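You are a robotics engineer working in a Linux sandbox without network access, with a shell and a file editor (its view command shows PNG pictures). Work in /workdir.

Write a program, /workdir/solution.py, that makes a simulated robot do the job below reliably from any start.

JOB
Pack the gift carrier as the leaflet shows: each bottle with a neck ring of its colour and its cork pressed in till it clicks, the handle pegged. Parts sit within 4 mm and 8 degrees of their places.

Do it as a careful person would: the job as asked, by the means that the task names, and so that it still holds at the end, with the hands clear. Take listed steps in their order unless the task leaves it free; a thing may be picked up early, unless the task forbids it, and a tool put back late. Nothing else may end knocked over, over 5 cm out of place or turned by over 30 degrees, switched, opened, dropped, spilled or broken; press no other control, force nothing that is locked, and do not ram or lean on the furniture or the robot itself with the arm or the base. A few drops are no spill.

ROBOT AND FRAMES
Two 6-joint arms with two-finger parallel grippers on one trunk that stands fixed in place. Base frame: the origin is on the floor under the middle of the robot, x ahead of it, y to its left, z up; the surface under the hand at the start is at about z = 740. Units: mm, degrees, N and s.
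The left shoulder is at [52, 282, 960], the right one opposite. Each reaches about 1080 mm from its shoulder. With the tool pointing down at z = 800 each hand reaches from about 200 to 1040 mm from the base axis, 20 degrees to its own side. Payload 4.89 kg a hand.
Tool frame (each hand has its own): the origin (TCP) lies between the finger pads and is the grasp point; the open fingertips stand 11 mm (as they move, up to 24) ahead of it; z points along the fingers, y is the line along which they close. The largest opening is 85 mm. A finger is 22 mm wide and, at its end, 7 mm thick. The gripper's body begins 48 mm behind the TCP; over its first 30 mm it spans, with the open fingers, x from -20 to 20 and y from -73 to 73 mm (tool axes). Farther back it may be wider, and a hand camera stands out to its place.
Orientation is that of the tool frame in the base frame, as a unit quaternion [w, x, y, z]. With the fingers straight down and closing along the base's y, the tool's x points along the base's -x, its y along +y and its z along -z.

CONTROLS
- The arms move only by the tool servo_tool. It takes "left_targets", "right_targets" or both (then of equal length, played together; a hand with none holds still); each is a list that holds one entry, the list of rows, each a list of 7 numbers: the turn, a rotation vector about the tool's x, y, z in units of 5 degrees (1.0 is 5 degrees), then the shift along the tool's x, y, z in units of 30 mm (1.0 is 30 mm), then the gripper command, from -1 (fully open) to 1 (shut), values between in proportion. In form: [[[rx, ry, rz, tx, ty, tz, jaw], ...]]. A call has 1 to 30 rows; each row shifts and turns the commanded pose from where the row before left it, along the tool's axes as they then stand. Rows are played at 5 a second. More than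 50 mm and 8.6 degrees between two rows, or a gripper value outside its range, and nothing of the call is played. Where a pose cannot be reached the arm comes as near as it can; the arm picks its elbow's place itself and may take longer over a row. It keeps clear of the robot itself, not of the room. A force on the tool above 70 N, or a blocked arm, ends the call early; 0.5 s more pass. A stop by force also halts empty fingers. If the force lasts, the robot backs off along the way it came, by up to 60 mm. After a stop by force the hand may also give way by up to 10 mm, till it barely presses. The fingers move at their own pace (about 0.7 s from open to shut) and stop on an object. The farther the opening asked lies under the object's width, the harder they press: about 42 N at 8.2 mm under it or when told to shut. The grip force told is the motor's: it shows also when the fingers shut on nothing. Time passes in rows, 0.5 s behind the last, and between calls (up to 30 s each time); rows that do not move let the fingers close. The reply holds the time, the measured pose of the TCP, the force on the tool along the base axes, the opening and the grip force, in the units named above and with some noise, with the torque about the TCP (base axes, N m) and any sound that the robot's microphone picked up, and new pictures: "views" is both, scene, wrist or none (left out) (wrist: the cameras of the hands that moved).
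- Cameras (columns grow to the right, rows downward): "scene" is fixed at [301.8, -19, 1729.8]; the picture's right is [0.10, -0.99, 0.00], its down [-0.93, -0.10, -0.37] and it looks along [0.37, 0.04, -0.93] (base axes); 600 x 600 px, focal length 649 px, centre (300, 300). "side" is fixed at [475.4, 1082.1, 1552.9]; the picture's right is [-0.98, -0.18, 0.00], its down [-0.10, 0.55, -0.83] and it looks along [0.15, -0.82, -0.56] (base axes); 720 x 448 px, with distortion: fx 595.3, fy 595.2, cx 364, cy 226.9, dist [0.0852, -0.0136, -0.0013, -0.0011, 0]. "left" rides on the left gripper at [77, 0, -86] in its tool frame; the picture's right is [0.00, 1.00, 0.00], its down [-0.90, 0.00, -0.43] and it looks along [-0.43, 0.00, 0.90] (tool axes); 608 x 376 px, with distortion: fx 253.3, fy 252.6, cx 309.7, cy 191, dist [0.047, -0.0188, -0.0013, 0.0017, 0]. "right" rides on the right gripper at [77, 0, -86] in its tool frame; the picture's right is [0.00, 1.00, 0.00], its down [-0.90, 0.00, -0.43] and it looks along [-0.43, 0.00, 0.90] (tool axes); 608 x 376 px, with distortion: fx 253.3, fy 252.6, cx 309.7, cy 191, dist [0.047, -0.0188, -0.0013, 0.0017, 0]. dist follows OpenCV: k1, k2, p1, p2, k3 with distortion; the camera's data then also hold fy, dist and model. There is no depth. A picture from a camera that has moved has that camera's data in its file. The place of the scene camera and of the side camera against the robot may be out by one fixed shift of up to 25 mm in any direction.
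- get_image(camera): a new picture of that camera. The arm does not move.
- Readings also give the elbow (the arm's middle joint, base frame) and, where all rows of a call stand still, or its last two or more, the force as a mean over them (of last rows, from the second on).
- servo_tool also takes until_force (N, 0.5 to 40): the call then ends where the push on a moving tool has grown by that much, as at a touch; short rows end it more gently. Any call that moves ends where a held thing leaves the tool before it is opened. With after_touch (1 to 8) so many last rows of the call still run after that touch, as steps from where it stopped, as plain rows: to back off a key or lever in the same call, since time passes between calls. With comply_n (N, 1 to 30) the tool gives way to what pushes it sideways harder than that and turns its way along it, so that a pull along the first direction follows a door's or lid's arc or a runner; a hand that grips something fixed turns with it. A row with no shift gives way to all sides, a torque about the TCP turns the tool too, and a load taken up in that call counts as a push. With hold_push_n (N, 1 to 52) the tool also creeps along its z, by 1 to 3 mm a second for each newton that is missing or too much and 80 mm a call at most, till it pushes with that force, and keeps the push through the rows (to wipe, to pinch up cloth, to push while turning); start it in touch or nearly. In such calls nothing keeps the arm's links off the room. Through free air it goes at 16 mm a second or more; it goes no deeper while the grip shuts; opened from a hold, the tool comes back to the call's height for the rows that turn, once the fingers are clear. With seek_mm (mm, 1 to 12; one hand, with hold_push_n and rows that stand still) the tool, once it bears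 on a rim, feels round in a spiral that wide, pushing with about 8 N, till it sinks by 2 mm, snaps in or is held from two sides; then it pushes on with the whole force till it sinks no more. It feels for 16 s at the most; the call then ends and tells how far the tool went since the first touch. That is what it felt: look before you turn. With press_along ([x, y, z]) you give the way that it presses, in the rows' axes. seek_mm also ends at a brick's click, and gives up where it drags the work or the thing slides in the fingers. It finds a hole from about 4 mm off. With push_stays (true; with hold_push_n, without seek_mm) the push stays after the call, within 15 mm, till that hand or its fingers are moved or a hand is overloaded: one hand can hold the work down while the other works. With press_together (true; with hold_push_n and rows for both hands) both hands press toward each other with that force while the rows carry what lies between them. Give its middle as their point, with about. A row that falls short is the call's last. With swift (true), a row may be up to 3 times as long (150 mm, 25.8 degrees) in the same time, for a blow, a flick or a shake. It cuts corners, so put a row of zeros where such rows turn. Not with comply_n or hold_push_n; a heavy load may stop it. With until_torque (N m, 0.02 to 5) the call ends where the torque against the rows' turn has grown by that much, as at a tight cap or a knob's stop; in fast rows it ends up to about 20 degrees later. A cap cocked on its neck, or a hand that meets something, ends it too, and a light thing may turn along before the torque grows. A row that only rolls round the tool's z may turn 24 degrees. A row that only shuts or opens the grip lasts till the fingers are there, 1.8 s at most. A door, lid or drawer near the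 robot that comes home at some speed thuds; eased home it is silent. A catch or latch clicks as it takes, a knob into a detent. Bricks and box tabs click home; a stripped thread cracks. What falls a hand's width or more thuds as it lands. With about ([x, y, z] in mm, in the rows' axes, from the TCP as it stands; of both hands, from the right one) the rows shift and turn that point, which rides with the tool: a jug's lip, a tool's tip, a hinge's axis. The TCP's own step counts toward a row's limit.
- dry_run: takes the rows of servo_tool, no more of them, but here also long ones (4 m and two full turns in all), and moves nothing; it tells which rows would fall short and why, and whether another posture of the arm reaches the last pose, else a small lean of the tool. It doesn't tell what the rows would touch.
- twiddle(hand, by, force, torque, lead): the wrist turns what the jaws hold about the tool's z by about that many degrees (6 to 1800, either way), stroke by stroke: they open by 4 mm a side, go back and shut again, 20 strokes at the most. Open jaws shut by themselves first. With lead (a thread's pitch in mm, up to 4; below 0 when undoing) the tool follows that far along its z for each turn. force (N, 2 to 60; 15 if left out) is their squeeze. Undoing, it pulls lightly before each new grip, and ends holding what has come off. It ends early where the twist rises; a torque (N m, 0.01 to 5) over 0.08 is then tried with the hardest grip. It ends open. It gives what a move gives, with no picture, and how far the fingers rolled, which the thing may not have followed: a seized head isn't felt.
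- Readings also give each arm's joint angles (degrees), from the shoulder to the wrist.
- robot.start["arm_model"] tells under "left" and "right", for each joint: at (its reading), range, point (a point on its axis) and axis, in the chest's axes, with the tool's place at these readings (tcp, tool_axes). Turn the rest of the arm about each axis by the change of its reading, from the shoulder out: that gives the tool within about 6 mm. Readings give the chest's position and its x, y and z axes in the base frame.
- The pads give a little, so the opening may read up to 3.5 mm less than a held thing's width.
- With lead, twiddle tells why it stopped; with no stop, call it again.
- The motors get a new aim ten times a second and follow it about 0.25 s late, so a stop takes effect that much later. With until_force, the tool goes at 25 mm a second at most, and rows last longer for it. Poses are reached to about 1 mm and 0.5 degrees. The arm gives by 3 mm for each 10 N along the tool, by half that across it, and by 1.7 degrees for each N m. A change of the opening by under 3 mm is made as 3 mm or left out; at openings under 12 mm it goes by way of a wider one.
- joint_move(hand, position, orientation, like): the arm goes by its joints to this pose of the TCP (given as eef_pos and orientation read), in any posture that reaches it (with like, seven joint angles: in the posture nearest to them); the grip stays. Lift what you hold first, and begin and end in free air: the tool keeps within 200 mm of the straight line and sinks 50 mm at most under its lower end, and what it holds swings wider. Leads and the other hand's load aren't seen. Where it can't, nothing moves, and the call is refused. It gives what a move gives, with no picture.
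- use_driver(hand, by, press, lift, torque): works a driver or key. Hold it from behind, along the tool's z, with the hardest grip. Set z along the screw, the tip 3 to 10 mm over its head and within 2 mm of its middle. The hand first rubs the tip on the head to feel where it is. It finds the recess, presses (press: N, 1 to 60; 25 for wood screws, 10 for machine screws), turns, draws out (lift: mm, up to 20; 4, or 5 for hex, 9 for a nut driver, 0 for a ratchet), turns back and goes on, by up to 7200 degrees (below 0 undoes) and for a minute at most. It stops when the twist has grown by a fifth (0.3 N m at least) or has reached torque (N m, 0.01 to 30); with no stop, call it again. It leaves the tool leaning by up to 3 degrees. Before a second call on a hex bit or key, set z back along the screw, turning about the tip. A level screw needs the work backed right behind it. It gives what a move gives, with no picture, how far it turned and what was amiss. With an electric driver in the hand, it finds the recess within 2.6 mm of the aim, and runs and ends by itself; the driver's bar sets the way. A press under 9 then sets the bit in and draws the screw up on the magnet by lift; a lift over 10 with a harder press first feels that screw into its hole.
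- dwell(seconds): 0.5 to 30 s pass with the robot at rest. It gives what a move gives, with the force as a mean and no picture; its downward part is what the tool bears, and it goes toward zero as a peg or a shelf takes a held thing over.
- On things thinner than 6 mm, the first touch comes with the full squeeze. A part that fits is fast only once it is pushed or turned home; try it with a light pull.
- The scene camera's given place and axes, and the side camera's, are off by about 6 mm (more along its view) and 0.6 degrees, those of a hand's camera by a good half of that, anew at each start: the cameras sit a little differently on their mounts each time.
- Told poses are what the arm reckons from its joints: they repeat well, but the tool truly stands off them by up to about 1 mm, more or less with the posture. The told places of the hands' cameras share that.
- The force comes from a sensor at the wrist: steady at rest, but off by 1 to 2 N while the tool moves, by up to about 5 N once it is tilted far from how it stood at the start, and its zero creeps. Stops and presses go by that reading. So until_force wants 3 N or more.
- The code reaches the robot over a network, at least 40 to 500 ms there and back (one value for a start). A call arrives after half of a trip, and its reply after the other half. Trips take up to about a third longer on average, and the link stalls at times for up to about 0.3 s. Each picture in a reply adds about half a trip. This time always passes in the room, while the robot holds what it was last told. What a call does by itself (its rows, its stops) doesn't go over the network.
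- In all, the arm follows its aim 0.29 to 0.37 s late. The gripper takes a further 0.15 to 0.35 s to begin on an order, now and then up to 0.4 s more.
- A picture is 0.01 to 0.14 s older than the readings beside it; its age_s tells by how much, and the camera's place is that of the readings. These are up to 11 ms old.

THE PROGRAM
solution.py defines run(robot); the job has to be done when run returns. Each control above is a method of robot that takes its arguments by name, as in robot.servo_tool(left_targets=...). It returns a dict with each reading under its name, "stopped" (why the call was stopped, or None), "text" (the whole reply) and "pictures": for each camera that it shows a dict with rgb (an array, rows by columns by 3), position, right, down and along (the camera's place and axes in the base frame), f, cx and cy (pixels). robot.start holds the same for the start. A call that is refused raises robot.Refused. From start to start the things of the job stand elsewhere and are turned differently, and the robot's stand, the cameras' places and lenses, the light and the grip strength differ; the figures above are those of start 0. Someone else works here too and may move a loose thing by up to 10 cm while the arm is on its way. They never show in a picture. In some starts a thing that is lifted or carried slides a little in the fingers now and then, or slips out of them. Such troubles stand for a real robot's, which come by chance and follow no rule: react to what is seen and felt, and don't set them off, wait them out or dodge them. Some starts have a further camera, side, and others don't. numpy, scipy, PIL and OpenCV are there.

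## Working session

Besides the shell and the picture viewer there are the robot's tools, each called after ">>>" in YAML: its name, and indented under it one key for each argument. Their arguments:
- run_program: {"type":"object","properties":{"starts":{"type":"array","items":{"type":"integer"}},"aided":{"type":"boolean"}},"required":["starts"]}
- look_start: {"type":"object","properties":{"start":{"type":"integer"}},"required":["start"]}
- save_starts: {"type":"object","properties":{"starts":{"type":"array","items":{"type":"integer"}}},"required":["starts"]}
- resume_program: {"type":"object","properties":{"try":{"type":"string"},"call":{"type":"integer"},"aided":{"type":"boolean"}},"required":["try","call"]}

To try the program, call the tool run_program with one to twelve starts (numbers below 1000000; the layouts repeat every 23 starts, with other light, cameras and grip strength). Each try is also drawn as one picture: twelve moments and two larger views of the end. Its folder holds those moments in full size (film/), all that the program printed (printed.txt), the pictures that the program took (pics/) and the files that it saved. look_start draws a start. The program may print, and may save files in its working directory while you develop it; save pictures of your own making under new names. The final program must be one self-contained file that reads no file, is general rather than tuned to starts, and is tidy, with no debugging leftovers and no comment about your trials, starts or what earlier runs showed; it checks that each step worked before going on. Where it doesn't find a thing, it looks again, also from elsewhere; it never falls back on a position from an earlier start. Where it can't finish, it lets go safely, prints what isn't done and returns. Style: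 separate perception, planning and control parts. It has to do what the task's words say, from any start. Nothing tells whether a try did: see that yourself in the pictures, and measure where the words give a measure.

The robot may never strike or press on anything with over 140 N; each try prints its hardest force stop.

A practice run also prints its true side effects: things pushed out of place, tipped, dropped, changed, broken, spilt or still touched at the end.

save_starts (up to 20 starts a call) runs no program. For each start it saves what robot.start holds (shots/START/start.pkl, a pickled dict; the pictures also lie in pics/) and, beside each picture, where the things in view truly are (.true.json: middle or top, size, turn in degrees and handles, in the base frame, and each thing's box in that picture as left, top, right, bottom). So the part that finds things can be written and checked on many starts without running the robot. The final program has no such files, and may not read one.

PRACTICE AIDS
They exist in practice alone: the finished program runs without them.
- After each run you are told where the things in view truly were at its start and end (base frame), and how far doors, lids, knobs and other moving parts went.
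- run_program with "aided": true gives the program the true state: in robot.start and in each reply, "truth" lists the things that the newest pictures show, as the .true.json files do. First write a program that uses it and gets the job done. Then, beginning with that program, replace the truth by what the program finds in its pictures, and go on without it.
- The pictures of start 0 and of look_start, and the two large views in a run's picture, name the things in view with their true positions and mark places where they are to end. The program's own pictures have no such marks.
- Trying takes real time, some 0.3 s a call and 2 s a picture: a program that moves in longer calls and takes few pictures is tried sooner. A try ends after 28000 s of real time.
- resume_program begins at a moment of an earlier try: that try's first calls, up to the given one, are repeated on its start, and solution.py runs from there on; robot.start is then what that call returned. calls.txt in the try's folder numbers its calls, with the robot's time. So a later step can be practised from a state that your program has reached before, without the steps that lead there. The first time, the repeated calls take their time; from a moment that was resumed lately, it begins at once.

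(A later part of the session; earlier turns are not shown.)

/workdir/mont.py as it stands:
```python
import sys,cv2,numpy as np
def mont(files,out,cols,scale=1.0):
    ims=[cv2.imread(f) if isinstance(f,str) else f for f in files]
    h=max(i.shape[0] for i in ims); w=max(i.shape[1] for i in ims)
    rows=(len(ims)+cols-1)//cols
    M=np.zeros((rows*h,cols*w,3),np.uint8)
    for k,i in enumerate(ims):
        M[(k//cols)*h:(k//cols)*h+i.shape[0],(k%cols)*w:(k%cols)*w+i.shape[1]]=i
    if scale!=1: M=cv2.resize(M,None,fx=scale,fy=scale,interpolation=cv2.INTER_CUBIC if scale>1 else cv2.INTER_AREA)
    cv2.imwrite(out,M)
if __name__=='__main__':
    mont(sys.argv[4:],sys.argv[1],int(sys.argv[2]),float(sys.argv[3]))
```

>>> run_program:
  starts: [130,131,132,133,134,135,136,137,138,139]

```text
start 130: the program ran to its end; ended at 1451 s after 583 calls; force stops 0; side effects: none; picture: runs/032_start130/film.png
truly, at the start (base frame, mm): 
truly, at the end (base frame, mm): bottle carrier middle [827.0, 106.0, 828.0], turned -81.0 degrees; slotted divider middle [827.0, 106.0, 774.0], turned -81.0 degrees; slotted divider middle [827.0, 106.0, 774.0], turned 9.0 degrees; small sloe gin bottle middle [848.0, 134.0, 808.0], turned 129.0 degrees; neck ring middle [847.0, 134.0, 844.0], turned 163.0 degrees; small sloe gin bottle middle [807.0, 76.0, 808.0], turned 99.0 degrees; neck ring middle [806.0, 76.0, 844.0], turned -61.0 degrees; small elderflower bottle middle [855.0, 85.0, 808.0], turned 58.0 degrees; neck ring middle [797.0, 127.0, 844.0], turned 34.0 degrees; small elderflower bottle middle [798.0, 127.0, 808.0], turned 135.0 degrees; neck ring middle [855.0, 85.0, 844.0], turned -133.0 degrees; handle bar middle [827.0, 106.0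, 898.0], turned 99.0 degrees; brass peg middle [816.0, 171.0, 903.0], turned 117.0 degrees; brass peg middle [837.0, 41.0, 903.0], turned -94.0 degrees; cork stopper middle [807.0, 76.0, 868.0], turned 58.0 degrees; cork stopper middle [798.0, 127.0, 868.0], turned 145.0 degrees
[122] red bottle has slid in the fingers. [304] cork is not where it was. [545] peg has slid in the fingers. | packed 17 home 17

start 131: the program ran to its end; ended at 1394 s after 600 calls; force stops 0; side effects: none; picture: runs/032_start131/film.png
truly, at the start (base frame, mm): bottle carrier middle [844.0, 222.0, 828.0], turned -99.0 degrees; slotted divider middle [815.0, 385.0, 772.0], turned -83.0 degrees; slotted divider middle [858.0, 391.0, 772.0], turned -83.0 degrees; small sloe gin bottle middle [547.0, 262.0, 800.0], turned -139.0 degrees; neck ring middle [633.0, 96.0, 746.0], turned 89.0 degrees; small sloe gin bottle middle [956.0, 327.0, 800.0], turned -166.0 degrees; neck ring middle [680.0, 195.0, 746.0], turned 136.0 degrees; small elderflower bottle middle [978.0, 180.0, 800.0], turned -178.0 degrees; neck ring middle [692.0, -20.0, 746.0], turned -159.0 degrees; small elderflower bottle middle [622.0, 445.0, 800.0], turned 144.0 degrees; neck ring middle [745.0, 345.0, 746.0], turned 5.0 degrees; handle bar middle [964.0, -25.0, 746.0], turned 153.0 degrees; brass peg middle [911.0, 126.0, 754.0], turned 165.0 degrees; brass peg middle [726.0, 25.0, 754.0], turned -75.0 degrees; cork stopper middle [716.0, 123.0, 753.0], turned -180.0 degrees; cork stopper middle [954.0, 110.0, 753.0], turned 40.0 degrees
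truly, at the end (base frame, mm): bottle carrier middle [844.0, 222.0, 828.0], turned -100.0 degrees; slotted divider middle [844.0, 222.0, 774.0], turned -100.0 degrees; slotted divider middle [844.0, 223.0, 774.0], turned -10.0 degrees; small sloe gin bottle middle [875.0, 243.0, 808.0], turned -29.0 degrees; neck ring middle [875.0, 243.0, 844.0], turned -161.0 degrees; small sloe gin bottle middle [817.0, 200.0, 808.0], turned 139.0 degrees; neck ring middle [816.0, 200.0, 844.0], turned 170.0 degrees; small elderflower bottle middle [825.0, 252.0, 808.0], turned -68.0 degrees; neck ring middle [864.0, 192.0, 844.0], turned 130.0 degrees; small elderflower bottle middle [864.0, 193.0, 808.0], turned -91.0 degrees; neck ring middle [825.0, 251.0, 844.0], turned -20.0 degrees; handle bar middle [844.0, 222.0, 898.0], turned 80.0 degrees; brass peg middle [856.0, 287.0, 903.0], turned -40.0 degrees; brass peg middle [834.0, 157.0, 903.0], turned -10.0 degrees; cork stopper middle [817.0, 200.0, 868.0], turned -175.0 degrees; cork stopper middle [875.0, 243.0, 868.0], turned 120.0 degrees
[157] yellow bottle has slid in the fingers. [562] peg has slid in the fingers. | packed 17 home 17

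start 132: the program ran to its end; ended at 1261 s after 542 calls; force stops 0; side effects: none; picture: runs/032_start132/film.png
truly, at the start (base frame, mm): 
truly, at the end (base frame, mm): bottle carrier middle [724.0, 161.0, 828.0], turned -85.0 degrees; slotted divider middle [724.0, 161.0, 774.0], turned 95.0 degrees; slotted divider middle [724.0, 161.0, 774.0], turned -174.0 degrees; small sloe gin bottle middle [700.0, 135.0, 808.0], turned -142.0 degrees; neck ring middle [747.0, 187.0, 844.0], turned 84.0 degrees; small sloe gin bottle middle [747.0, 187.0, 808.0], turned 5.0 degrees; neck ring middle [700.0, 135.0, 844.0], turned -12.0 degrees; small elderflower bottle middle [697.0, 182.0, 808.0], turned -6.0 degrees; neck ring middle [697.0, 182.0, 844.0], turned 37.0 degrees; small elderflower bottle middle [753.0, 140.0, 808.0], turned -30.0 degrees; neck ring middle [754.0, 141.0, 844.0], turned -31.0 degrees; handle bar middle [724.0, 161.0, 898.0], turned -85.0 degrees; brass peg middle [730.0, 95.0, 903.0], turned -165.0 degrees; brass peg middle [719.0, 226.0, 903.0], turned 53.0 degrees; cork stopper middle [697.0, 182.0, 868.0], turned 28.0 degrees; cork stopper middle [753.0, 140.0, 868.0], turned 161.0 degrees
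[504] peg has slid in the fingers. | packed 17 home 17

start 133: the program ran to its end; ended at 1335 s after 604 calls; force stops 0; side effects: none; picture: runs/032_start133/film.png
truly, at the start (base frame, mm): 
truly, at the end (base frame, mm): bottle carrier middle [822.0, 228.0, 828.0], turned -92.0 degrees; slotted divider middle [822.0, 228.0, 774.0], turned -92.0 degrees; slotted divider middle [821.0, 229.0, 774.0], turned 178.0 degrees; small sloe gin bottle middle [795.0, 204.0, 808.0], turned -73.0 degrees; neck ring middle [794.0, 204.0, 844.0], turned -125.0 degrees; small sloe gin bottle middle [847.0, 253.0, 808.0], turned 82.0 degrees; neck ring middle [847.0, 252.0, 844.0], turned -127.0 degrees; small elderflower bottle middle [797.0, 254.0, 808.0], turned 156.0 degrees; neck ring middle [797.0, 254.0, 844.0], turned -136.0 degrees; small elderflower bottle middle [847.0, 202.0, 808.0], turned -39.0 degrees; neck ring middle [848.0, 201.0, 844.0], turned 14.0 degrees; handle bar middle [822.0, 229.0, 898.0], turned -92.0 degrees; brass peg middle [819.0, 163.0, 903.0], turned 32.0 degrees; brass peg middle [825.0, 295.0, 903.0], turned -61.0 degrees; cork stopper middle [847.0, 253.0, 868.0], turned -85.0 degrees; cork stopper middle [847.0, 202.0, 868.0], turned -57.0 degrees
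[262] yellow ring is not where it was. [422] right hand was stopped on its way: stopped in row 5 (right hand): the held thing left the tool; the commanded pose is now the measured one. [422] handle bar has slipped out of the fingers. [459] handle bar has slid in the fingers. [571] left hand was stopped on its way: stopped in row 5 (left hand): the held thing left the tool; the commanded pose is now the measured one. [571] peg has slipped out of the fingers. | packed 17 home 17

start 134: the program ran to its end; ended at 1214 s after 510 calls; force stops 0; side effects: none; picture: runs/032_start134/film.png
truly, at the start (base frame, mm): 
truly, at the end (base frame, mm): bottle carrier middle [798.0, 177.0, 828.0], turned 179.0 degrees; slotted divider middle [798.0, 177.0, 774.0], turned 179.0 degrees; slotted divider middle [798.0, 177.0, 774.0], turned 89.0 degrees; small sloe gin bottle middle [775.0, 202.0, 808.0], turned 169.0 degrees; neck ring middle [822.0, 151.0, 844.0], turned -13.0 degrees; small sloe gin bottle middle [822.0, 150.0, 808.0], turned -162.0 degrees; neck ring middle [775.0, 203.0, 844.0], turned -157.0 degrees; small elderflower bottle middle [825.0, 202.0, 808.0], turned 140.0 degrees; neck ring middle [824.0, 202.0, 844.0], turned 111.0 degrees; small elderflower bottle middle [773.0, 152.0, 808.0], turned -75.0 degrees; neck ring middle [772.0, 152.0, 844.0], turned -29.0 degrees; handle bar middle [798.0, 177.0, 898.0], turned -1.0 degrees; brass peg middle [733.0, 177.0, 903.0], turned 133.0 degrees; brass peg middle [865.0, 176.0, 903.0], turned 119.0 degrees; cork stopper middle [825.0, 202.0, 868.0], turned -106.0 degrees; cork stopper middle [773.0, 152.0, 868.0], turned 92.0 degrees
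 | packed 17 home 17

start 135: the program ran to its end; ended at 1533 s after 638 calls; force stops 0; side effects: none; picture: runs/032_start135/film.png
truly, at the start (base frame, mm): 
truly, at the end (base frame, mm): bottle carrier middle [798.0, 170.0, 828.0], turned 96.0 degrees; slotted divider middle [798.0, 170.0, 774.0], turned 96.0 degrees; slotted divider middle [798.0, 169.0, 774.0], turned -174.0 degrees; small sloe gin bottle middle [777.0, 142.0, 808.0], turned 168.0 degrees; neck ring middle [820.0, 198.0, 844.0], turned -8.0 degrees; small sloe gin bottle middle [820.0, 197.0, 808.0], turned -164.0 degrees; neck ring middle [777.0, 142.0, 844.0], turned -122.0 degrees; small elderflower bottle middle [771.0, 190.0, 808.0], turned 20.0 degrees; neck ring middle [826.0, 146.0, 844.0], turned -24.0 degrees; small elderflower bottle middle [826.0, 146.0, 808.0], turned -97.0 degrees; neck ring middle [771.0, 189.0, 844.0], turned -22.0 degrees; handle bar middle [798.0, 171.0, 898.0], turned 95.0 degrees; brass peg middle [792.0, 237.0, 903.0], turned -8.0 degrees; brass peg middle [804.0, 105.0, 903.0], turned 129.0 degrees; cork stopper middle [777.0, 142.0, 868.0], turned -107.0 degrees; cork stopper middle [771.0, 190.0, 868.0], turned 125.0 degrees
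[125] left hand was stopped on its way: stopped in row 5 (left hand): the held thing left the tool; the commanded pose is now the measured one. [125] red bottle has slipped out of the fingers. [235] right hand was stopped on its way: stopped in row 8 (right hand): the held thing left the tool; the commanded pose is now the measured one. [235] red ring has slipped out of the fingers. [276] red ring does not go into its place. [339] yellow ring has slid in the fingers. [363] cork is not where it w | packed 17 home 17

start 136: the program ran to its end; ended at 1236 s after 540 calls; force stops 0; side effects: none; picture: runs/032_start136/film.png
truly, at the start (base frame, mm): bottle carrier middle [826.0, 67.0, 828.0], turned -115.0 degrees; slotted divider middle [634.0, 209.0, 772.0], turned -79.0 degrees; slotted divider middle [677.0, 217.0, 772.0], turned -79.0 degrees; small sloe gin bottle middle [591.0, 110.0, 800.0], turned -82.0 degrees; neck ring middle [664.0, 346.0, 746.0], turned 163.0 degrees; small sloe gin bottle middle [905.0, 313.0, 800.0], turned 25.0 degrees; neck ring middle [922.0, -173.0, 746.0], turned -48.0 degrees; small elderflower bottle middle [639.0, 26.0, 800.0], turned 16.0 degrees; neck ring middle [770.0, -305.0, 746.0], turned -27.0 degrees; small elderflower bottle middle [851.0, 207.0, 800.0], turned 145.0 degrees; neck ring middle [968.0, -90.0, 746.0], turned 6.0 degrees; handle bar middle [855.0, -149.0, 746.0], turned 90.0 degrees; brass peg middle [958.0, 45.0, 754.0], turned 97.0 degrees; brass peg middle [601.0, -119.0, 754.0], turned -26.0 degrees; cork stopper middle [506.0, 139.0, 753.0], turned -125.0 degrees; cork stopper middle [622.0, -171.0, 753.0], turned 80.0 degrees
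truly, at the end (base frame, mm): bottle carrier middle [827.0, 69.0, 828.0], turned -115.0 degrees; slotted divider middle [827.0, 69.0, 774.0], turned 65.0 degrees; slotted divider middle [827.0, 69.0, 774.0], turned 156.0 degrees; small sloe gin bottle middle [861.0, 81.0, 808.0], turned -177.0 degrees; neck ring middle [796.0, 56.0, 844.0], turned -11.0 degrees; small sloe gin bottle middle [795.0, 56.0, 808.0], turned -135.0 degrees; neck ring middle [861.0, 81.0, 844.0], turned 48.0 degrees; small elderflower bottle middle [839.0, 35.0, 808.0], turned 97.0 degrees; neck ring middle [812.0, 101.0, 844.0], turned 66.0 degrees; small elderflower bottle middle [812.0, 101.0, 808.0], turned -56.0 degrees; neck ring middle [839.0, 35.0, 844.0], turned 21.0 degrees; handle bar middle [827.0, 69.0, 898.0], turned 66.0 degrees; brass peg middle [854.0, 129.0, 903.0], turned 122.0 degrees; brass peg middle [799.0, 9.0, 903.0], turned -82.0 degrees; cork stopper middle [795.0, 56.0, 868.0], turned 77.0 degrees; cork stopper middle [839.0, 35.0, 868.0], turned -65.0 degrees
[486] left hand was stopped on its way: stopped in row 6 (left hand): the held thing left the tool; the commanded pose is now the measured one. [486] peg has slipped out of the fingers. | packed 17 home 17

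start 137: the program ran to its end; ended at 1341 s after 410 calls; force stops 0; side effects: none; picture: runs/032_start137/film.png
truly, at the start (base frame, mm): bottle carrier middle [834.0, 109.0, 828.0], turned 37.0 degrees; slotted divider middle [712.0, 293.0, 772.0], turned -94.0 degrees; slotted divider middle [756.0, 289.0, 772.0], turned -94.0 degrees; small sloe gin bottle middle [829.0, 360.0, 800.0], turned -116.0 degrees; neck ring middle [961.0, -45.0, 746.0], turned 124.0 degrees; small sloe gin bottle middle [708.0, 148.0, 800.0], turned 176.0 degrees; neck ring middle [641.0, 232.0, 746.0], turned 105.0 degrees; small elderflower bottle middle [958.0, 334.0, 800.0], turned -60.0 degrees; neck ring middle [690.0, -23.0, 746.0], turned -144.0 degrees; small elderflower bottle middle [890.0, 258.0, 800.0], turned -41.0 degrees; neck ring middle [968.0, 66.0, 746.0], turned -91.0 degrees; handle bar middle [971.0, -187.0, 746.0], turned -64.0 degrees; brass peg middle [896.0, 326.0, 754.0], turned -20.0 degrees; brass peg middle [886.0, -35.0, 754.0], turned -90.0 degrees; cork stopper middle [616.0, -149.0, 753.0], turned -105.0 degrees; cork stopper middle [637.0, 180.0, 753.0], turned -81.0 degrees
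truly, at the end (base frame, mm): 
[174] left hand was stopped on its way: stopped in row 5 (left hand): the held thing left the tool; the commanded pose is now the measured one. [174] yellow bottle has slipped out of the fingers. [186] yellow bottle has moved. [200] yellow bottle has slid in the fingers. [212] yellow bottle met something on the way to its place. [225] yellow bottle met something on the way to its place. [237] yellow bottle met something on the way to its place. [248] yellow bottle met something on the way to its | packed 5 home 5

start 138: the program ran to its end; ended at 1356 s after 569 calls; force stops 0; side effects: none; picture: runs/032_start138/film.png
truly, at the start (base frame, mm): bottle carrier middle [710.0, 109.0, 828.0], turned -91.0 degrees; slotted divider middle [567.0, 283.0, 772.0], turned -88.0 degrees; slotted divider middle [611.0, 285.0, 772.0], turned -88.0 degrees; small sloe gin bottle middle [444.0, 125.0, 800.0], turned 120.0 degrees; neck ring middle [554.0, 72.0, 746.0], turned 163.0 degrees; small sloe gin bottle middle [674.0, 267.0, 800.0], turned 6.0 degrees; neck ring middle [602.0, 127.0, 746.0], turned -97.0 degrees; small elderflower bottle middle [679.0, 355.0, 800.0], turned 24.0 degrees; neck ring middle [758.0, -23.0, 746.0], turned -81.0 degrees; small elderflower bottle middle [809.0, 126.0, 800.0], turned 90.0 degrees; neck ring middle [778.0, -256.0, 746.0], turned -109.0 degrees; handle bar middle [793.0, 227.0, 746.0], turned -163.0 degrees; brass peg middle [905.0, -105.0, 754.0], turned -73.0 degrees; brass peg middle [527.0, 16.0, 754.0], turned -99.0 degrees; cork stopper middle [838.0, 18.0, 753.0], turned -101.0 degrees; cork stopper middle [479.0, 200.0, 753.0], turned -5.0 degrees
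truly, at the end (base frame, mm): bottle carrier middle [709.0, 109.0, 828.0], turned -91.0 degrees; slotted divider middle [709.0, 108.0, 774.0], turned -91.0 degrees; slotted divider middle [710.0, 109.0, 774.0], turned -1.0 degrees; small sloe gin bottle middle [684.0, 82.0, 808.0], turned 179.0 degrees; neck ring middle [685.0, 82.0, 844.0], turned -33.0 degrees; small sloe gin bottle middle [737.0, 132.0, 808.0], turned -70.0 degrees; neck ring middle [738.0, 132.0, 844.0], turned 157.0 degrees; small elderflower bottle middle [686.0, 133.0, 808.0], turned -67.0 degrees; neck ring middle [735.0, 85.0, 844.0], turned -172.0 degrees; small elderflower bottle middle [735.0, 84.0, 808.0], turned 104.0 degrees; neck ring middle [686.0, 134.0, 844.0], turned -167.0 degrees; handle bar middle [710.0, 108.0, 898.0], turned -91.0 degrees; brass peg middle [708.0, 42.0, 903.0], turned 150.0 degrees; brass peg middle [711.0, 174.0, 903.0], turned -12.0 degrees; cork stopper middle [737.0, 132.0, 868.0], turned -13.0 degrees; cork stopper middle [735.0, 84.0, 868.0], turned 99.0 degrees
[50] slot-up divider has slid in the fingers. | packed 17 home 17

start 139: the program ran to its end; ended at 1373 s after 562 calls; force stops 0; side effects: none; picture: runs/032_start139/film.png
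truly, at the start (base frame, mm): 
truly, at the end (base frame, mm): bottle carrier middle [785.0, 67.0, 828.0], turned -91.0 degrees; slotted divider middle [785.0, 67.0, 774.0], turned 89.0 degrees; slotted divider middle [785.0, 67.0, 774.0], turned 179.0 degrees; small sloe gin bottle middle [811.0, 92.0, 808.0], turned 5.0 degrees; neck ring middle [811.0, 91.0, 844.0], turned -136.0 degrees; small sloe gin bottle middle [759.0, 43.0, 808.0], turned 110.0 degrees; neck ring middle [760.0, 43.0, 844.0], turned -8.0 degrees; small elderflower bottle middle [810.0, 41.0, 808.0], turned -45.0 degrees; neck ring middle [811.0, 42.0, 844.0], turned -155.0 degrees; small elderflower bottle middle [762.0, 94.0, 808.0], turned 37.0 degrees; neck ring middle [762.0, 94.0, 844.0], turned -158.0 degrees; handle bar middle [785.0, 67.0, 898.0], turned -91.0 degrees; brass peg middle [784.0, 1.0, 903.0], turned 21.0 degrees; brass peg middle [786.0, 133.0, 903.0], turned -143.0 degrees; cork stopper middle [759.0, 43.0, 868.0], turned -106.0 degrees; cork stopper middle [811.0, 92.0, 868.0], turned -18.0 degrees
[52] slot-up divider met something on the way to its place. [162] left hand was stopped on its way: stopped in row 5 (left hand): the held thing left the tool; the commanded pose is now the measured one. [162] red bottle has slipped out of the fingers. | packed 17 home 17
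```

```bash
cd /workdir; grep -n "" runs/032_start137/log.txt | sed -n '85,260p' | cut -c1-200
```

```text
85:    v43 hand  [ 0.1 -0.  -0.   0.   0.1  0. ] e0.36 alt 0.45 [-1.   0.7  1.3] w 18.3 F [-0.1  0.  -1.4] 
86:    v43 carrier ok [ 0.2  0.2  0.  -0.  -0.   0.2] e0.74 c0.83 
87:    feel 157 free [-0.8 -0.7  3.1] F [-0.9 -0.7  1.8] M [ 110 -100    0]
88:  reached [-0.9 -0.4  0.1 -0.2 -0.1  0.1] F [-0.9 -0.7  1.8]
89:    v44 carrier ok [ 0.1  0.2 -0.1 -0.   0.  -0. ] e0.78 c0.81 
90:    v44 bottle ok [-1.  -0.5 -0.1  0.  -0.  -0. ] e0.50 
91:    confirm bottle True share 0.93 [0.51]
92:TAKE yellow bottle [956.2 333.5 740.1] call 160 t427 left c3.6 +10/150>+10/-172 tip [  2.2  -1.2 103.5]
93:    v45 bottle ok [ 1.1  0.9 -0.  -0.   0.  -0. ] e0.32 c0.78 
94:    v46 bottle ok [ 0.2  0.1  0.  -0.  -0.   0. ] e0.34 c0.78 
95:    feel 171 free [0.1 0.1 0.9] F [-0.1  0.2  0. ] M [10  0  0]
96:    open 0 18.8 grip 38.9 F [-0.1  0.   0.1]
97:  LEAVE [831.8  73.5 747.8] on carrier call 173
98:      ! 174 stopped in row 5 (left hand): the held thing left the tool; the commanded pose is now the measured one |  
99:>>> Setback: the left hand was stopped on its way: stopped in row 5 (left hand): the held thing left the tool; the commanded pose is now the measured one.
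100:>>> Setback: the yellow bottle has slipped out of the fingers.
101:  search 3 [('yellow bottle', [988.0, 376.0, 761.0], np.float64(0.0))]
102:TAKE yellow bottle [1030.9  418.1  761. ] call 182 t488 left c3.1 +50/-136>-40/-0 tip [ 5.   0.  45.5]
103:    v50 bottle ok [ 0.8  4.2 -0.  -0.   0.  11.4] e0.38 c0.74 
104:>>> Setback: the yellow bottle has moved.
105:TAKE yellow bottle [1022.5  430.   761. ] call 186 t516 left c3.3 -40/56>+50/30 tip [-4.3 -2.5 48.5]
106:    v51 bottle ok [-1.3 -2.4  0.  -0.   0.   3.7] e0.49 c0.62 
107:    v52 bottle ok [ 0.1  0.2  0.  -0.   0.   0. ] e0.06 c0.65 
108:    feel 194 free [0.3 0.  0.3] F [-1.   0.1  0.7] M [ -80 -120  -90]
109:    open 0 42.0 grip 38.9 F [-1.   0.1  1.1]
110:  LEAVE [540.  50. 740.] on None call 196
111:    v53 hand SLID [ 0.1 -0.1  0.  -0.  -0.  -0. ] e0.06 alt 0.30 [ 0.8 -8.   7.6] w 42.0 F [ 0.5  0.2 -3.4] 
112:>>> Setback: the yellow bottle has slid in the fingers.
113:    v54 aside  e0.25 [-1.3  0.5  0.1] e0.25 [ -1.1 -19.2  -0.4] 
114:  LEAVE [520. -60. 740.] on None call 206
115:    v56 hand  [ 0. -0.  0. -0. -0. -0.] e0.05 alt 0.30 [ 0.9 -8.1  7.6] w 41.5 F [ 0.8  0.5 -3.2] 
116:    feel 212 HIT [-0.1 -0.4 19.4] F [ 0.7  0.3 -1.6] M [-30 220  20]
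117:>>> Setback: the yellow bottle met something on the way to its place.
118:    v57 aside  e0.27 [-1.2 -0.   0.2] e0.24 [ -1.2 -19.5  -0.7] 
119:  LEAVE [520. 160. 740.] on None call 219
120:    v59 hand  [ 0.1  0.1  0.   0.  -0.   0. ] e0.05 alt 0.30 [ 0.8 -8.1  7.6] w 41.5 F [ 0.6  0.1 -3.5] 
121:    feel 225 HIT [ 0.4 -0.2 19.5] F [ 0.5  0.2 -1.1] M [-30 240  20]
122:>>> Setback: the yellow bottle met something on the way to its place.
123:    v60 aside SLID e0.28 [0.2 2.1 0.1] e0.32 [ 0.8  5.  -4.9] 
124:  LEAVE [520. 160. 740.] on None call 232
125:    v62 hand  [ 0.2 -0.   0.  -0.  -0.1 -0. ] e0.24 alt 0.19 [ 0.5  0.8 -0.3] w 41.5 F [-0.8 -0.9 -0.9] 
126:    feel 237 HIT [ 0.4  0.3 15.6] F [-0.7 -0.3  0.8] M [ 40 -20  10]
127:>>> Setback: the yellow bottle met something on the way to its place.
128:    v63 aside  e0.26 [ 0.6 -1.3  0.3] e0.26 [-10.3  -6.8  14.2] 
129:  LEAVE [520. -60. 740.] on None call 243
130:    v65 hand  [ 0. -0. -0. -0. -0. -0.] e0.13 alt 0.12 [ 1.2 -2.3  0.9] w 41.5 F [-1.  -0.2 -1.1] 
131:    feel 248 HIT [ 0.2 -0.7 15.8] F [-0.8 -0.5  1. ] M [-30 -20 -10]
132:>>> Setback: the yellow bottle met something on the way to its place.
133:    v66 aside  e0.28 [-1.2 -1.8  0.2] e0.27 [ 0.1 -2.3 -3.1] 
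134:    feel 258 HIT [ 0.8 -0.2 36.5] F [ 0.1 -0.7  1.4] M [90 40 90]
135:  search 3 ['yellow bottle']
136:  search 6 ['yellow bottle']
137:  search 9 ['yellow bottle']
138:  search 12 ['yellow bottle']
139:  search 14 ['yellow bottle']
140:  search 3 ['yellow bottle']
141:  search 6 ['yellow bottle']
142:  search 9 ['yellow bottle']
143:  search 12 ['yellow bottle']
144:  search 14 ['yellow bottle']
145:>>> Setback: the yellow bottle cannot be found.
146:  search 3 ['yellow bottle']
147:  search 6 ['yellow bottle']
148:  search 9 ['yellow bottle']
149:  search 12 ['yellow bottle']
150:  search 14 ['yellow bottle']
151:  search 3 ['yellow bottle']
152:  search 6 ['yellow bottle']
153:  search 9 ['yellow bottle']
154:  search 12 ['yellow bottle']
155:  search 14 ['yellow bottle']
156:>>> Setback: the yellow bottle cannot be found.
157:>>> Not packed: yellow bottle, red ring, red ring, yellow ring, yellow ring, cork, cork, cork, cork, handle bar, peg, peg.
158:Traceback (most recent call last):
159:  File "solution.py", line 2279, in pack
160:    self.advance(parts)
161:    ~~~~~~~~~~~~^^^^^^^
162:  File "solution.py", line 2269, in advance
163:    raise Setback(f"the {thing} cannot be found")
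164:<run_path>.Setback: the yellow bottle cannot be found
165:
166:During handling of the above exception, another exception occurred:
167:
168:Traceback (most recent call last):
169:  File "solution.py", line 2391, in run
170:    try: _run(robot)
171:         ~~~~^^^^^^^
172:  File "solution.py", line 2310, in run
173:    job.pack(kind)
174:    ~~~~~~~~^^^^^^
175:  File "solution.py", line 2282, in pack
176:    print(f"Setback: {setback}.")
177:    ~~~~~^^^^^^^^^^^^^^^^^^^^^^^^
178:  File "solution.py", line 2326, in print
179:    if len(SHORT)>MAXSET: raise RuntimeError('too many setbacks')
180:                          ^^^^^^^^^^^^^^^^^^^^^^^^^^^^^^^^^^^^^^^
181:RuntimeError: too many setbacks
182:
```

View /workdir/runs/032_start137/film.png

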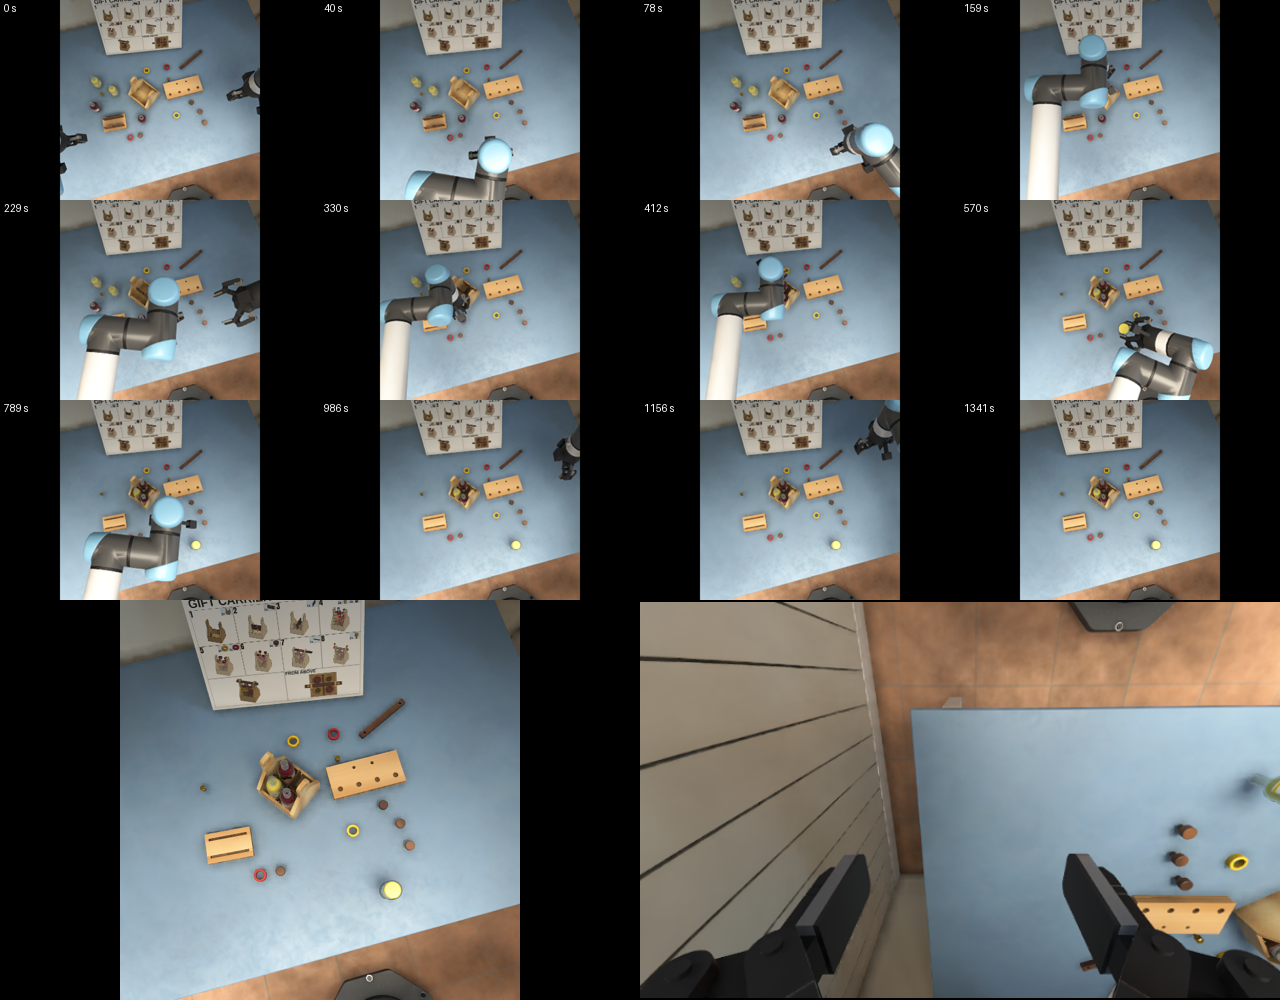

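```bash
cd /workdir; export OMP_NUM_THREADS=1; cat sh.py; cat lib.py; python3 sh.py 32_137 47 48 49 50 51 52 53 54 -c 2 -k 1
```

```text
from lib import *
import argparse
a=argparse.ArgumentParser(); a.add_argument('run'); a.add_argument('idx',type=int,nargs='+'); a.add_argument('-k',type=float,default=2); a.add_argument('-c',type=int,default=3)
a.add_argument('-b',default='154,20,454,320'); a.add_argument('-n',action='store_true'); a.add_argument('-p',action='store_true'); a=a.parse_args()
r=a.run if '_' in a.run and 'start' in a.run else '%03d_start%d'%tuple(map(int,a.run.split('_')))
show(r,a.idx,a.k,a.c,box=[int(x) for x in a.b.split(',')] if a.b!='all' else None,dots=not a.n,after=not a.p)
import glob,pickle,sys,time,os
for _f in sorted(glob.glob('/workdir/src/[a-f]_*.py')): exec(compile(open(_f).read(),_f,'exec'))
from mont import mont
np.set_printoptions(precision=2,suppress=True,linewidth=200)
def mkviews(V):
    cams={}; out=[]
    for v in V:
        h=v['hand']; p=v['pic']
        if h not in cams: cams[h]=Camera(p)
        R=Rotation.from_matrix(np.array([p['right'],p['down'],p['along']],float).T@CAMERA_MOUNT[:3,:3].T).as_matrix()
        w=View(cams[h],p['rgb'],pose(v['st'][h+'_eef_pos'],R),v['st'][h+'_gripper_width']); w.hand=h; w.tag=v['tag']; out.append(w)
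    return out,cams
def draw(view,things,k=2,crop=None,gamma=1.0):
    im=cv2.resize((255*(view.image[...,::-1].clip(0,255)/255)**gamma).astype(np.uint8),None,fx=k,fy=k,interpolation=cv2.INTER_CUBIC)
    for t in things:
        for u in view.project(view.edges(t,things)[0]): 
            cv2.circle(im,tuple(np.round((u+.5)*k-.5).astype(int)),0 if k<3 else 1,(0,255,0),-1)
    if crop is not None:
        u=view.project(np.array(crop[0],float)); im=cv2.getRectSubPix(im,(int(crop[1]*k),int(crop[1]*k)),tuple(map(float,(u+.5)*k)))
    return im
class FakeHand:
    def __init__(s,name,p): s.name,s.pose=name,p
def restore(state,poses):
    sc=Scene(); H={n:FakeHand(n,p) for n,p in poses.items()}
    for t,(seat,h) in zip(sc.inventory,state): t.seat=seat; t.holder=None if h is None else H[h] if isinstance(h,str) else sc.inventory[h]
    sc.table=box((380,1250),(-650,750),(0,2000)); return sc
class Run:
    def __init__(s,name):
        s.log,s.end=pickle.load(open(f'runs/{name}/log.pkl','rb')); s.cams={}
        for e in s.log: s.cams.setdefault(e['hand'],Camera(e['pic']))
        for e in s.log: s.cams[e['hand']].mount=e['mount']
    def view(s,i):
        e=s.log[i]; v=View(s.cams[e['hand']],e['pic']['rgb'],e['tool'],e['width']); v.index=i; return v
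    def scene(s,i,after=False):
        "state when picture i was taken, or (after) when the next was"
        e=s.log[i]; return restore((s.log[i+1]['state'] if i+1<len(s.log) else s.end) if after else e['state'],e['poses'])
def show(name,idx,k=1.5,cols=2,out='v/a.png',box=None,after=True,dots=True):
    r=Run(name); o=[]
    for i in idx:
        im=draw(r.view(i),r.scene(i,after).things if dots else [],k,gamma=.8)
        if box: im=im[int(box[1]*k):int(box[3]*k),int(box[0]*k):int(box[2]*k)].copy()
        cv2.putText(im,str(i),(5,20),0,.7,(0,255,255),2); o.append(im)
    mont(o,out,cols)
```

```bash
cd /workdir; sed -n 284,370p src/c_perception.py; cat src/b_parts.py
```

```text
        own, jitter = 6 * cameras.index(view.camera), len(sigmas)
        sigmas += [0.4, 0.4, 0.4, 0.04, 0.04, 0.04]
        sightings.append(finger_sighting(view, own))
        for index, mark in enumerate(marks, len(cameras)):
            points, directions, _ = view.edges(mark, things)
            blocks = [slice(first, first + 6) for first in (own, jitter, 6 * index)]

            def place(values, eye=view.pose, middle=pose(mark.middle), blocks=blocks):
                return inverse(eye @ nudge(values[blocks[0]] + values[blocks[1]])) @ middle @ nudge(values[blocks[2]])

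            if len(points) >= 20:
                unknowns = [i for block in blocks for i in range(block.start, block.stop)]
                sightings.append(Sighting(view, points - mark.middle, directions, place, unknowns))
    values = adjust(sightings, sigmas, (4, 3, 2, 1.5, 1.5)).reshape(-1, 6)
    for camera, change in zip(cameras, values):
        camera.mount = camera.mount @ nudge(change)
    for mark, change in zip(marks, values[len(cameras):]):
        mark.put(pose(mark.middle) @ nudge(change) @ pose(-mark.middle) @ mark.pose)


# ---- Finding things by colour and outline ----

def coloured_bodies(kind):
    """The bodies that show the kind's colour: the shank of a cork does not."""
    return kind.shape.bodies[1:] if kind is CORK else kind.shape.bodies


def cross_sections(group, cell):
    """Level cuts through a group that stands at the origin, as (height, picture with rows along y)."""
    placed = [(body, member.pose) for member in group for body in coloured_bodies(member.kind)]
    corners = np.vstack([apply(frame, body.corners) for body, frame in placed])
    half = int(np.hypot(corners[:, 0], corners[:, 1]).max() / cell) + 6
    xs, ys = np.meshgrid(*[cell * np.arange(-half, half + 1)] * 2)
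    low, high = corners[:, 2].min(), corners[:, 2].max()
    for share in (0.1, 0.9) if high - low < 15 else (0.05, 0.25, 0.55, 0.85):
        points = np.stack([xs, ys, np.full(xs.shape, low + share * (high - low))], axis=-1)
        distance = np.min([body.distance(apply(inverse(frame), points)) for body, frame in placed], axis=0)
        yield points[0, 0, 2], np.clip(0.5 - distance / cell, 0, 1).astype(np.float32)


def level_grid(xs, ys, z):
    return np.stack(np.broadcast_arrays(*np.meshgrid(xs, ys), z), axis=-1)


def table_grid(cell):
    """Points at table height over all the area that the hands can work in, in rows along y."""
    return level_grid(np.arange(150, 1250, cell), np.arange(-750, 750, cell), TABLE)


def fused(views, pictures, masks, points):
    """What the pictures, one for each view, show at these points on average; only where the masks allow."""
    total = sum(cv2.remap(np.dstack([picture * mask, mask]).astype(np.float32),
                          view.project(points).astype(np.float32), None, cv2.INTER_LINEAR)
                for view, picture, mask in zip(views, pictures, masks))
    return total[..., 0] / (total[..., 1] + 0.3)


def table_top(views):
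    """The room over the table, as a body: the hull of the largest bare patch."""
    points = table_grid(5.0)
    bare = fused(views, [view.tones[0] < 0.15 for view in views], [~view.blind for view in views], points) > 0.4
    labels = ndimage.label(ndimage.binary_opening(bare, iterations=2))[0]
    patch = points[labels == 1 + np.argmax(np.bincount(labels[bare], minlength=2)[1:])]
    outline = patch[ConvexHull(patch[:, :2]).vertices]
    return Convex(np.vstack([outline - 500 * UP, outline + 500 * UP]))


def likely_poses(group, views, known, table, count):
    """The poses on the table at which the group's cross sections match the colours seen best."""
    thing, rest = group[0], group[0].pose
    radius = thing.kind.shape.radius
    cell = 2.0 if thing.kind.is_small else 2.5 if radius < 150 else 6.0
    points, layers = table_grid(cell), []
    pictures, masks = [view.evidence(thing.colour) for view in views], [view.free(known) for view in views]
    for height, section in cross_sections(group, cell):
        band = cv2.dilate(section, cv2.getStructuringElement(cv2.MORPH_ELLIPSE, (9, 9))) - section
        layers.append((fused(views, pictures, masks, points + height * UP),
                       section / section.sum() - 0.5 * band / band.sum()))
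    best, best_yaw = np.full(points.shape[:2], -np.inf), np.zeros(points.shape[:2])
    for yaw in thing.kind.yaws(rest, np.clip(300 / radius, 4, 20)):
        score = 0
        for seen, kernel in layers:
            spin = cv2.getRotationMatrix2D(((len(kernel) - 1) / 2,) * 2, -yaw, 1)
            score = score + cv2.filter2D(seen, -1, cv2.warpAffine(kernel, spin, kernel.shape),
                                         borderType=cv2.BORDER_CONSTANT) / len(layers)
        best_yaw[score > best] = yaw
        best = np.maximum(best, score)


# ======================================================================================
# Part models
# ======================================================================================

TABLE = 740.0
DOWN = pose(rotation=np.diag([-1.0, 1.0, -1.0]))
PAD_LENGTH, PAD_HALF_WIDTH, PAD_THICKNESS = 37.5, 11.0, 6.6
CARRIER_FLOOR, CELL, RACK_TOP, BOARD_TOP = 8.0, 25.25, 17.5, 21.0
SIDES = (-1, 1)


@dataclass(eq=False)
class Hold:
    """Where fingers can take a thing: they close along its y axis onto the points (x, z) of contact, width apart."""
    width: float
    contact: np.ndarray
    steepest: int = 60


@dataclass(eq=False)
class Kind:
    """A kind of thing. Its origin is the middle of its underside, as it sits in the finished carrier.

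    tilts are the angles at which it can rest on the table: about its y axis if it is round, else about its x axis.
    """
    name: str
    shape: Shape
    colours: tuple
    holds: tuple = ()
    tilts: tuple = (0,)
    is_round: bool = False

    @property
    def is_small(self):
        return self.shape.radius < 30

    @cached_property
    def rests(self):
        """Its pose at each of the tilts, on a level plane through the origin and with its middle over that."""
        frames = [turn("y" if self.is_round else "x", tilt) @ shift(z=-self.shape.middle[2]) for tilt in self.tilts]
        return [shift(z=-apply(frame, self.shape.corners)[:, 2].min()) @ frame for frame in frames]

    @cached_property
    def symmetries(self):
        return np.array([turn("z", yaw) for yaw in range(0, 360, 15 if self.is_round else 180)])

    def yaws(self, rest, step):
        """The headings at which it looks different when it rests like this."""
        if abs(rest[2, 2]) < 0.9:
            return np.arange(0.0, 360.0, step)
        return [0.0] if self.is_round else np.arange(-90.0, 90.0, step)


def rectangle(half_x, half_y, z):
    return [(i * half_x, j * half_y, z) for i, j in ((1, 1), (-1, 1), (-1, -1), (1, -1), (1, 1))]


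def hole(x, y, z, radius):
    points = circle(radius, z, 10) + (x, y, 0)
    return np.vstack([points, points[:1]])


def grid(xs, zs):
    return np.array(list(itertools.product(xs, zs)), float)


def carrier_shape():
    """The handle runs along x, through the slots in the ears of the two gables."""
    half = [(55, 0), (55, 56), (18, 112), (18, 165), (15, 172), (8, 176)]
    outline = half + [(-y, z) for y, z in reversed(half)]
    bodies, lines = [box((-48, 48), (-48, 48), (0, CARRIER_FLOOR))], []
    for side in SIDES:
        faces = (48 * side, 58 * side)
        bodies += [Convex([(x, k * y, z) for x in faces for k in SIDES for y, z in part])
                   for part in (half[:3], half[3:])]
        bodies += [box(faces, (-18, 18), (110, 152.2)), box((-49, 49), (48 * side, 55 * side), (0, 49.7))]
        bodies += [box(faces, (8.5 * k, 18 * k), (150, 166)) for k in SIDES]
        lines += [[(faces[0], y, z) for y, z in outline[1:-1]], [(faces[1], y, z) for y, z in outline]]
        lines += [[(x, y, z) for y, z in ((-8.5, 152.2), (8.5, 152.2), (8.5, 165), (-8.5, 165), (-8.5, 152.2))]
                  for x in faces]
        lines += [[(-48, y * side, 49.7), (48, y * side, 49.7)] for y in (48, 55)]
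    return Shape(bodies, lines)


def divider_shape(slot_up):
    mouth, closed = (52, 0) if slot_up else (0, 52)
    outline = [(-2.8, 26), (-2.8, mouth), (-47.5, mouth), (-47.5, closed),
               (47.5, closed), (47.5, mouth), (2.8, mouth), (2.8, 26), (-2.8, 26)]
    bodies = [box((2.8 * side, 47.5 * side), (-2.5, 2.5), (0, 52)) for side in SIDES]
    lines = [[(x, 2.5 * side, z) for x, z in outline] for side in SIDES]
    lines += [[(x, -2.5, z), (x, 2.5, z)] for x, z in outline[1:7]]
    return Shape(bodies + [box((-4, 4), (-2.5, 2.5), (26, closed))], lines, spacing=2.0)


def bar_shape():
    corners = [(x * i, y * j, 6 + z * k) for x, y, z in ((73, 8, 6), (81, 6.5, 4.5))
               for i in SIDES for j in SIDES for k in SIDES]
    lines = [[(-73, 8 * j, 6 + 6 * k), (73, 8 * j, 6 + 6 * k)] for j in SIDES for k in SIDES]
    lines += [[(81 * i, 6.5 * j, 6 + 4.5 * k) for j, k in ((1, 1), (-1, 1), (-1, -1), (1, -1), (1, 1))]
              for i in SIDES]
    return Shape([Convex(corners)], lines + [hole(66 * i, 0, 12, 3.5) for i in SIDES], spacing=2.0)


def ring_shape():
    profile = rounded([(13, 0, 0), (16, 0, 2), (16, 12, 2), (10.3, 12, 1), (10.3, 0, 1), (13, 0, 0)])
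    rims = [circle(radius, z, 16) for radius, z in profile[1:-1:2]]
    bodies = [Convex([rim[j] for rim in rims for j in (i - 1, i)]) for i in range(16)]
    return Shape(bodies, walls=[profile], spacing=2.0)


def stopper_shape(shank, tip, neck, head, top, edge):
    """A head of that radius between the heights neck and top, on a shank that tapers to its tip."""
    stem = [(tip - 0.5, 0), (tip, 0), (shank, 4), (shank, neck)]
    cap = rounded([(head - 2.5, neck, 0), (head, neck, edge), (head, top, edge), (head - 2.5, top, 0)])
    return Shape([lathe(stem + [(shank, neck + 1)]), lathe(cap[::2])], walls=[stem, cap], spacing=1.5)


def bottle_shape():
    """The drink inside and the rim of the mouth show; the rest of the glass hardly does."""
    drink = [(19.4, 5), (19.4, 68), (19.1, 73), (18.2, 77.5), (16.5, 81.5), (14, 85)]
    glass = [lathe([(21, 0), (21, 76), (16.5, 86), (9, 91)]), lathe([(9, 89), (9, 120)])]
    return Shape([lathe(drink)], rims=[(9.2, 90.4), (8.9, 120), (6, 120)], solids=glass, spacing=2.0, glass=True,
                 walls=[[(16, 5)] + drink, [(9, 92), (9, 119)]])


def slab_shape(half_x, half_y, top, marks=()):
    lines = [rectangle(half_x, half_y, z) for z in (0, top)]
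    return Shape([box((-half_x, half_x), (-half_y, half_y), (0, top))], lines + list(marks))


def leaflet_shape():
    """A sheet that leans back along x, on a prop."""
    face = [(152, -211, 263), (0, -211, 3), (0, 211, 3), (152, 211, 263)]
    return Shape([Convex(face + [(150, 211 * side, 0) for side in SIDES])], [face], spacing=8.0)


CORK_HOLES = [(x, -22.25) for x in (-75, -25, 25, 75)]
PEG_HOLES = [(x, 25.5) for x in (-25, 25)]
BOARD_MARKS = [hole(x, y, BOARD_TOP, 6.5) for x, y in CORK_HOLES] + [hole(x, y, BOARD_TOP, 3.7) for x, y in PEG_HOLES]
DIVIDER_HOLDS = (Hold(5, grid([x for x in range(-47, 48) if abs(x) > 2], np.arange(0.5, 52))),)


def axis_points(low, high):
    return grid([0], np.arange(low + 0.5, high))


LEAFLET = Kind("leaflet", leaflet_shape(), ("paper",))
CARRIER = Kind("carrier", carrier_shape(), ("light wood",))
BOARD = Kind("board", slab_shape(97.5, 44, BOARD_TOP, BOARD_MARKS), ("light wood",))
RACK = Kind("rack", slab_shape(58, 38, RACK_TOP), ("wood",))
LOWER_DIVIDER = Kind("slot-up divider", divider_shape(True), ("dark wood",), DIVIDER_HOLDS, (0, 90))
UPPER_DIVIDER = Kind("slot-down divider", divider_shape(False), ("dark wood",), DIVIDER_HOLDS, (0, 90))
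DIVIDERS = (LOWER_DIVIDER, UPPER_DIVIDER)
BOTTLE = Kind("bottle", bottle_shape(), ("red", "yellow"),
              (Hold(18, axis_points(94, 120)), Hold(42, axis_points(30, 62), 120)), (0, 90), is_round=True)
RING = Kind("ring", ring_shape(), ("red", "yellow"), (Hold(32, axis_points(0, 12)),), (0, 90), is_round=True)
CORK = Kind("cork", stopper_shape(5.8, 4.5, 14, 12, 26, 2.1), ("dark wood",), (Hold(24, axis_points(14, 26), 150),),
            (0, 64, 90, 180), is_round=True)
BAR = Kind("handle bar", bar_shape(), ("dark wood",), (Hold(16, grid(np.arange(-72.5, 73), np.arange(0.5, 12))),))
PEG = Kind("peg", stopper_shape(3, 1.6, 15, 7, 27.3, 2.0), ("brass",), (Hold(14, axis_points(15, 27), 150),),
           (0, 72, 90, 180), is_round=True)
BAR_THICKNESS, BAR_ON_ITS_SIDE = 12, shift(z=8) @ turn("x", 90) @ shift(z=-6)
RACK_SEATS = [shift(0, 22 * side, 6) for side in SIDES]
SPARE_SEATS = {LOWER_DIVIDER: RACK_SEATS, UPPER_DIVIDER: RACK_SEATS,
               CORK: [shift(x, y, BOARD_TOP - 14) for x, y in CORK_HOLES],
               PEG: [shift(x, y, BOARD_TOP - 15) for x, y in PEG_HOLES]}


def finger_tip(width):
    """How far the fingertips stand ahead of the TCP at this opening."""
    return np.sqrt(57.5 ** 2 - (width / 2 - 5.7) ** 2) - 33.0


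@lru_cache(maxsize=None)
def gripper_shape(width):
    """The fingers with their links and the palm, in the tool frame; the lines are the edges of the pads."""
    tip, inner, outer = finger_tip(width), width / 2, width / 2 + PAD_THICKNESS
    heel, front = tip - PAD_LENGTH, PAD_HALF_WIDTH
    elbow = np.array([62 + 0.15 * width, -61 - 0.27 * width])
    plates = [(front, [(inner, tip), (outer, tip), (inner, heel), (outer, heel)]),
              (9, [(outer, tip - 5), (inner + 12.5, tip - 7), (inner + 12.5, heel - 4), (outer, heel - 4)]),
              (19.5, [(inner, heel), (inner + 13, heel), (4, -75), (22, -85)]),
              (14, [(inner + 12, heel), (inner + 30, heel - 4), elbow, elbow - (2, 10), (40, -95), (25, -70)])]
    bodies = [Convex([(k * x, side * y, z) for k in SIDES for y, z in outline])
              for x, outline in plates for side in SIDES]
    bodies.append(Convex([(k * 20, side * y, z) for k in SIDES for side in SIDES
                          for y, z in ((18, -48), (42, -80), (42, -104))]))
    lines = [[(front, inner + 1.5, tip - 3), (front, inner + 1.5, heel + 1.5)],
             [(front, outer, tip - 1), (front, outer, heel + 1.5)],
             [(front, inner + 1.5, heel), (front, outer, heel)],
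             [(8, inner, tip + 0.1), (-8, inner, tip + 0.1)],
             [(-front, inner + 0.1, tip - 4), (-front, inner + 0.1, heel + 1.5)]]
    return Shape(bodies, [np.array(line) * (1, side, 1) for line in lines for side in SIDES], spacing=1.0)


HAND_FITTINGS = [box((-57, -30), (-17, 17), (-121, -83)), box((63, 102), (-15, 15), (-118, -83)),
                 Convex([(x, 14 * side, z) for side in SIDES
                         for x, z in ((36, -118), (36, -132), (72, -100), (78, -115))]),
                 lathe([(38, -102), (38, -150)]), lathe([(48, -150), (48, -200)])]


@dataclass(eq=False)
class Thing:
    """A thing in the scene. Its seat is its pose on its holder (a thing or a hand), else in the base frame.

    seat_below is a holder and a seat on it, into which it may have fallen when it slipped out of the fingers.
    width is its width between the fingers that took it last; tries counts the attempts to leave it since.
    A cork is secured once it has clicked, the bar once it is centred.
    """
    kind: Kind
    colour: str
    seat: np.ndarray = None
    holder: object = None
    last_pose: np.ndarray = None
    seat_below: tuple = None
    width: float = 0.0
    tries: int = 0
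    is_secured: bool = False

    @property
    def is_found(self):
        return self.seat is not None and (not isinstance(self.holder, Thing) or self.holder.is_found)

    @property
    def is_packed(self):
        return isinstance(self.holder, Thing) and (self.holder.kind is CARRIER or self.holder.is_packed)

    @property
    def is_home(self):
        return self.is_packed and (self.is_secured or self.kind not in (CORK, BAR))

    @property
    def is_bar_on_its_side(self):
        return self.kind is BAR and abs(self.pose[2, 1]) > 0.9

    @property
    def pose(self):
        return self.seat if self.holder is None else self.holder.pose @ self.seat

    @property
    def middle(self):
        return apply(self.pose, self.kind.shape.middle)

    def put(self, frame, holder=None):
        self.holder = holder
        self.seat = frame if holder is None else inverse(holder.pose) @ frame

    def turn_as_before(self):
        """Of the poses in which it looks alike, takes the one that is nearest to its last."""
        if self.last_pose is not None and self.kind is not BOARD and not self.kind.is_round:
            self.put(min(self.pose @ self.kind.symmetries, key=lambda frame: separation(self.last_pose, frame)[1]))

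    def __str__(self):
        return f"{self.colour} {self.kind.name}" if len(self.kind.colours) > 1 else self.kind.name
```

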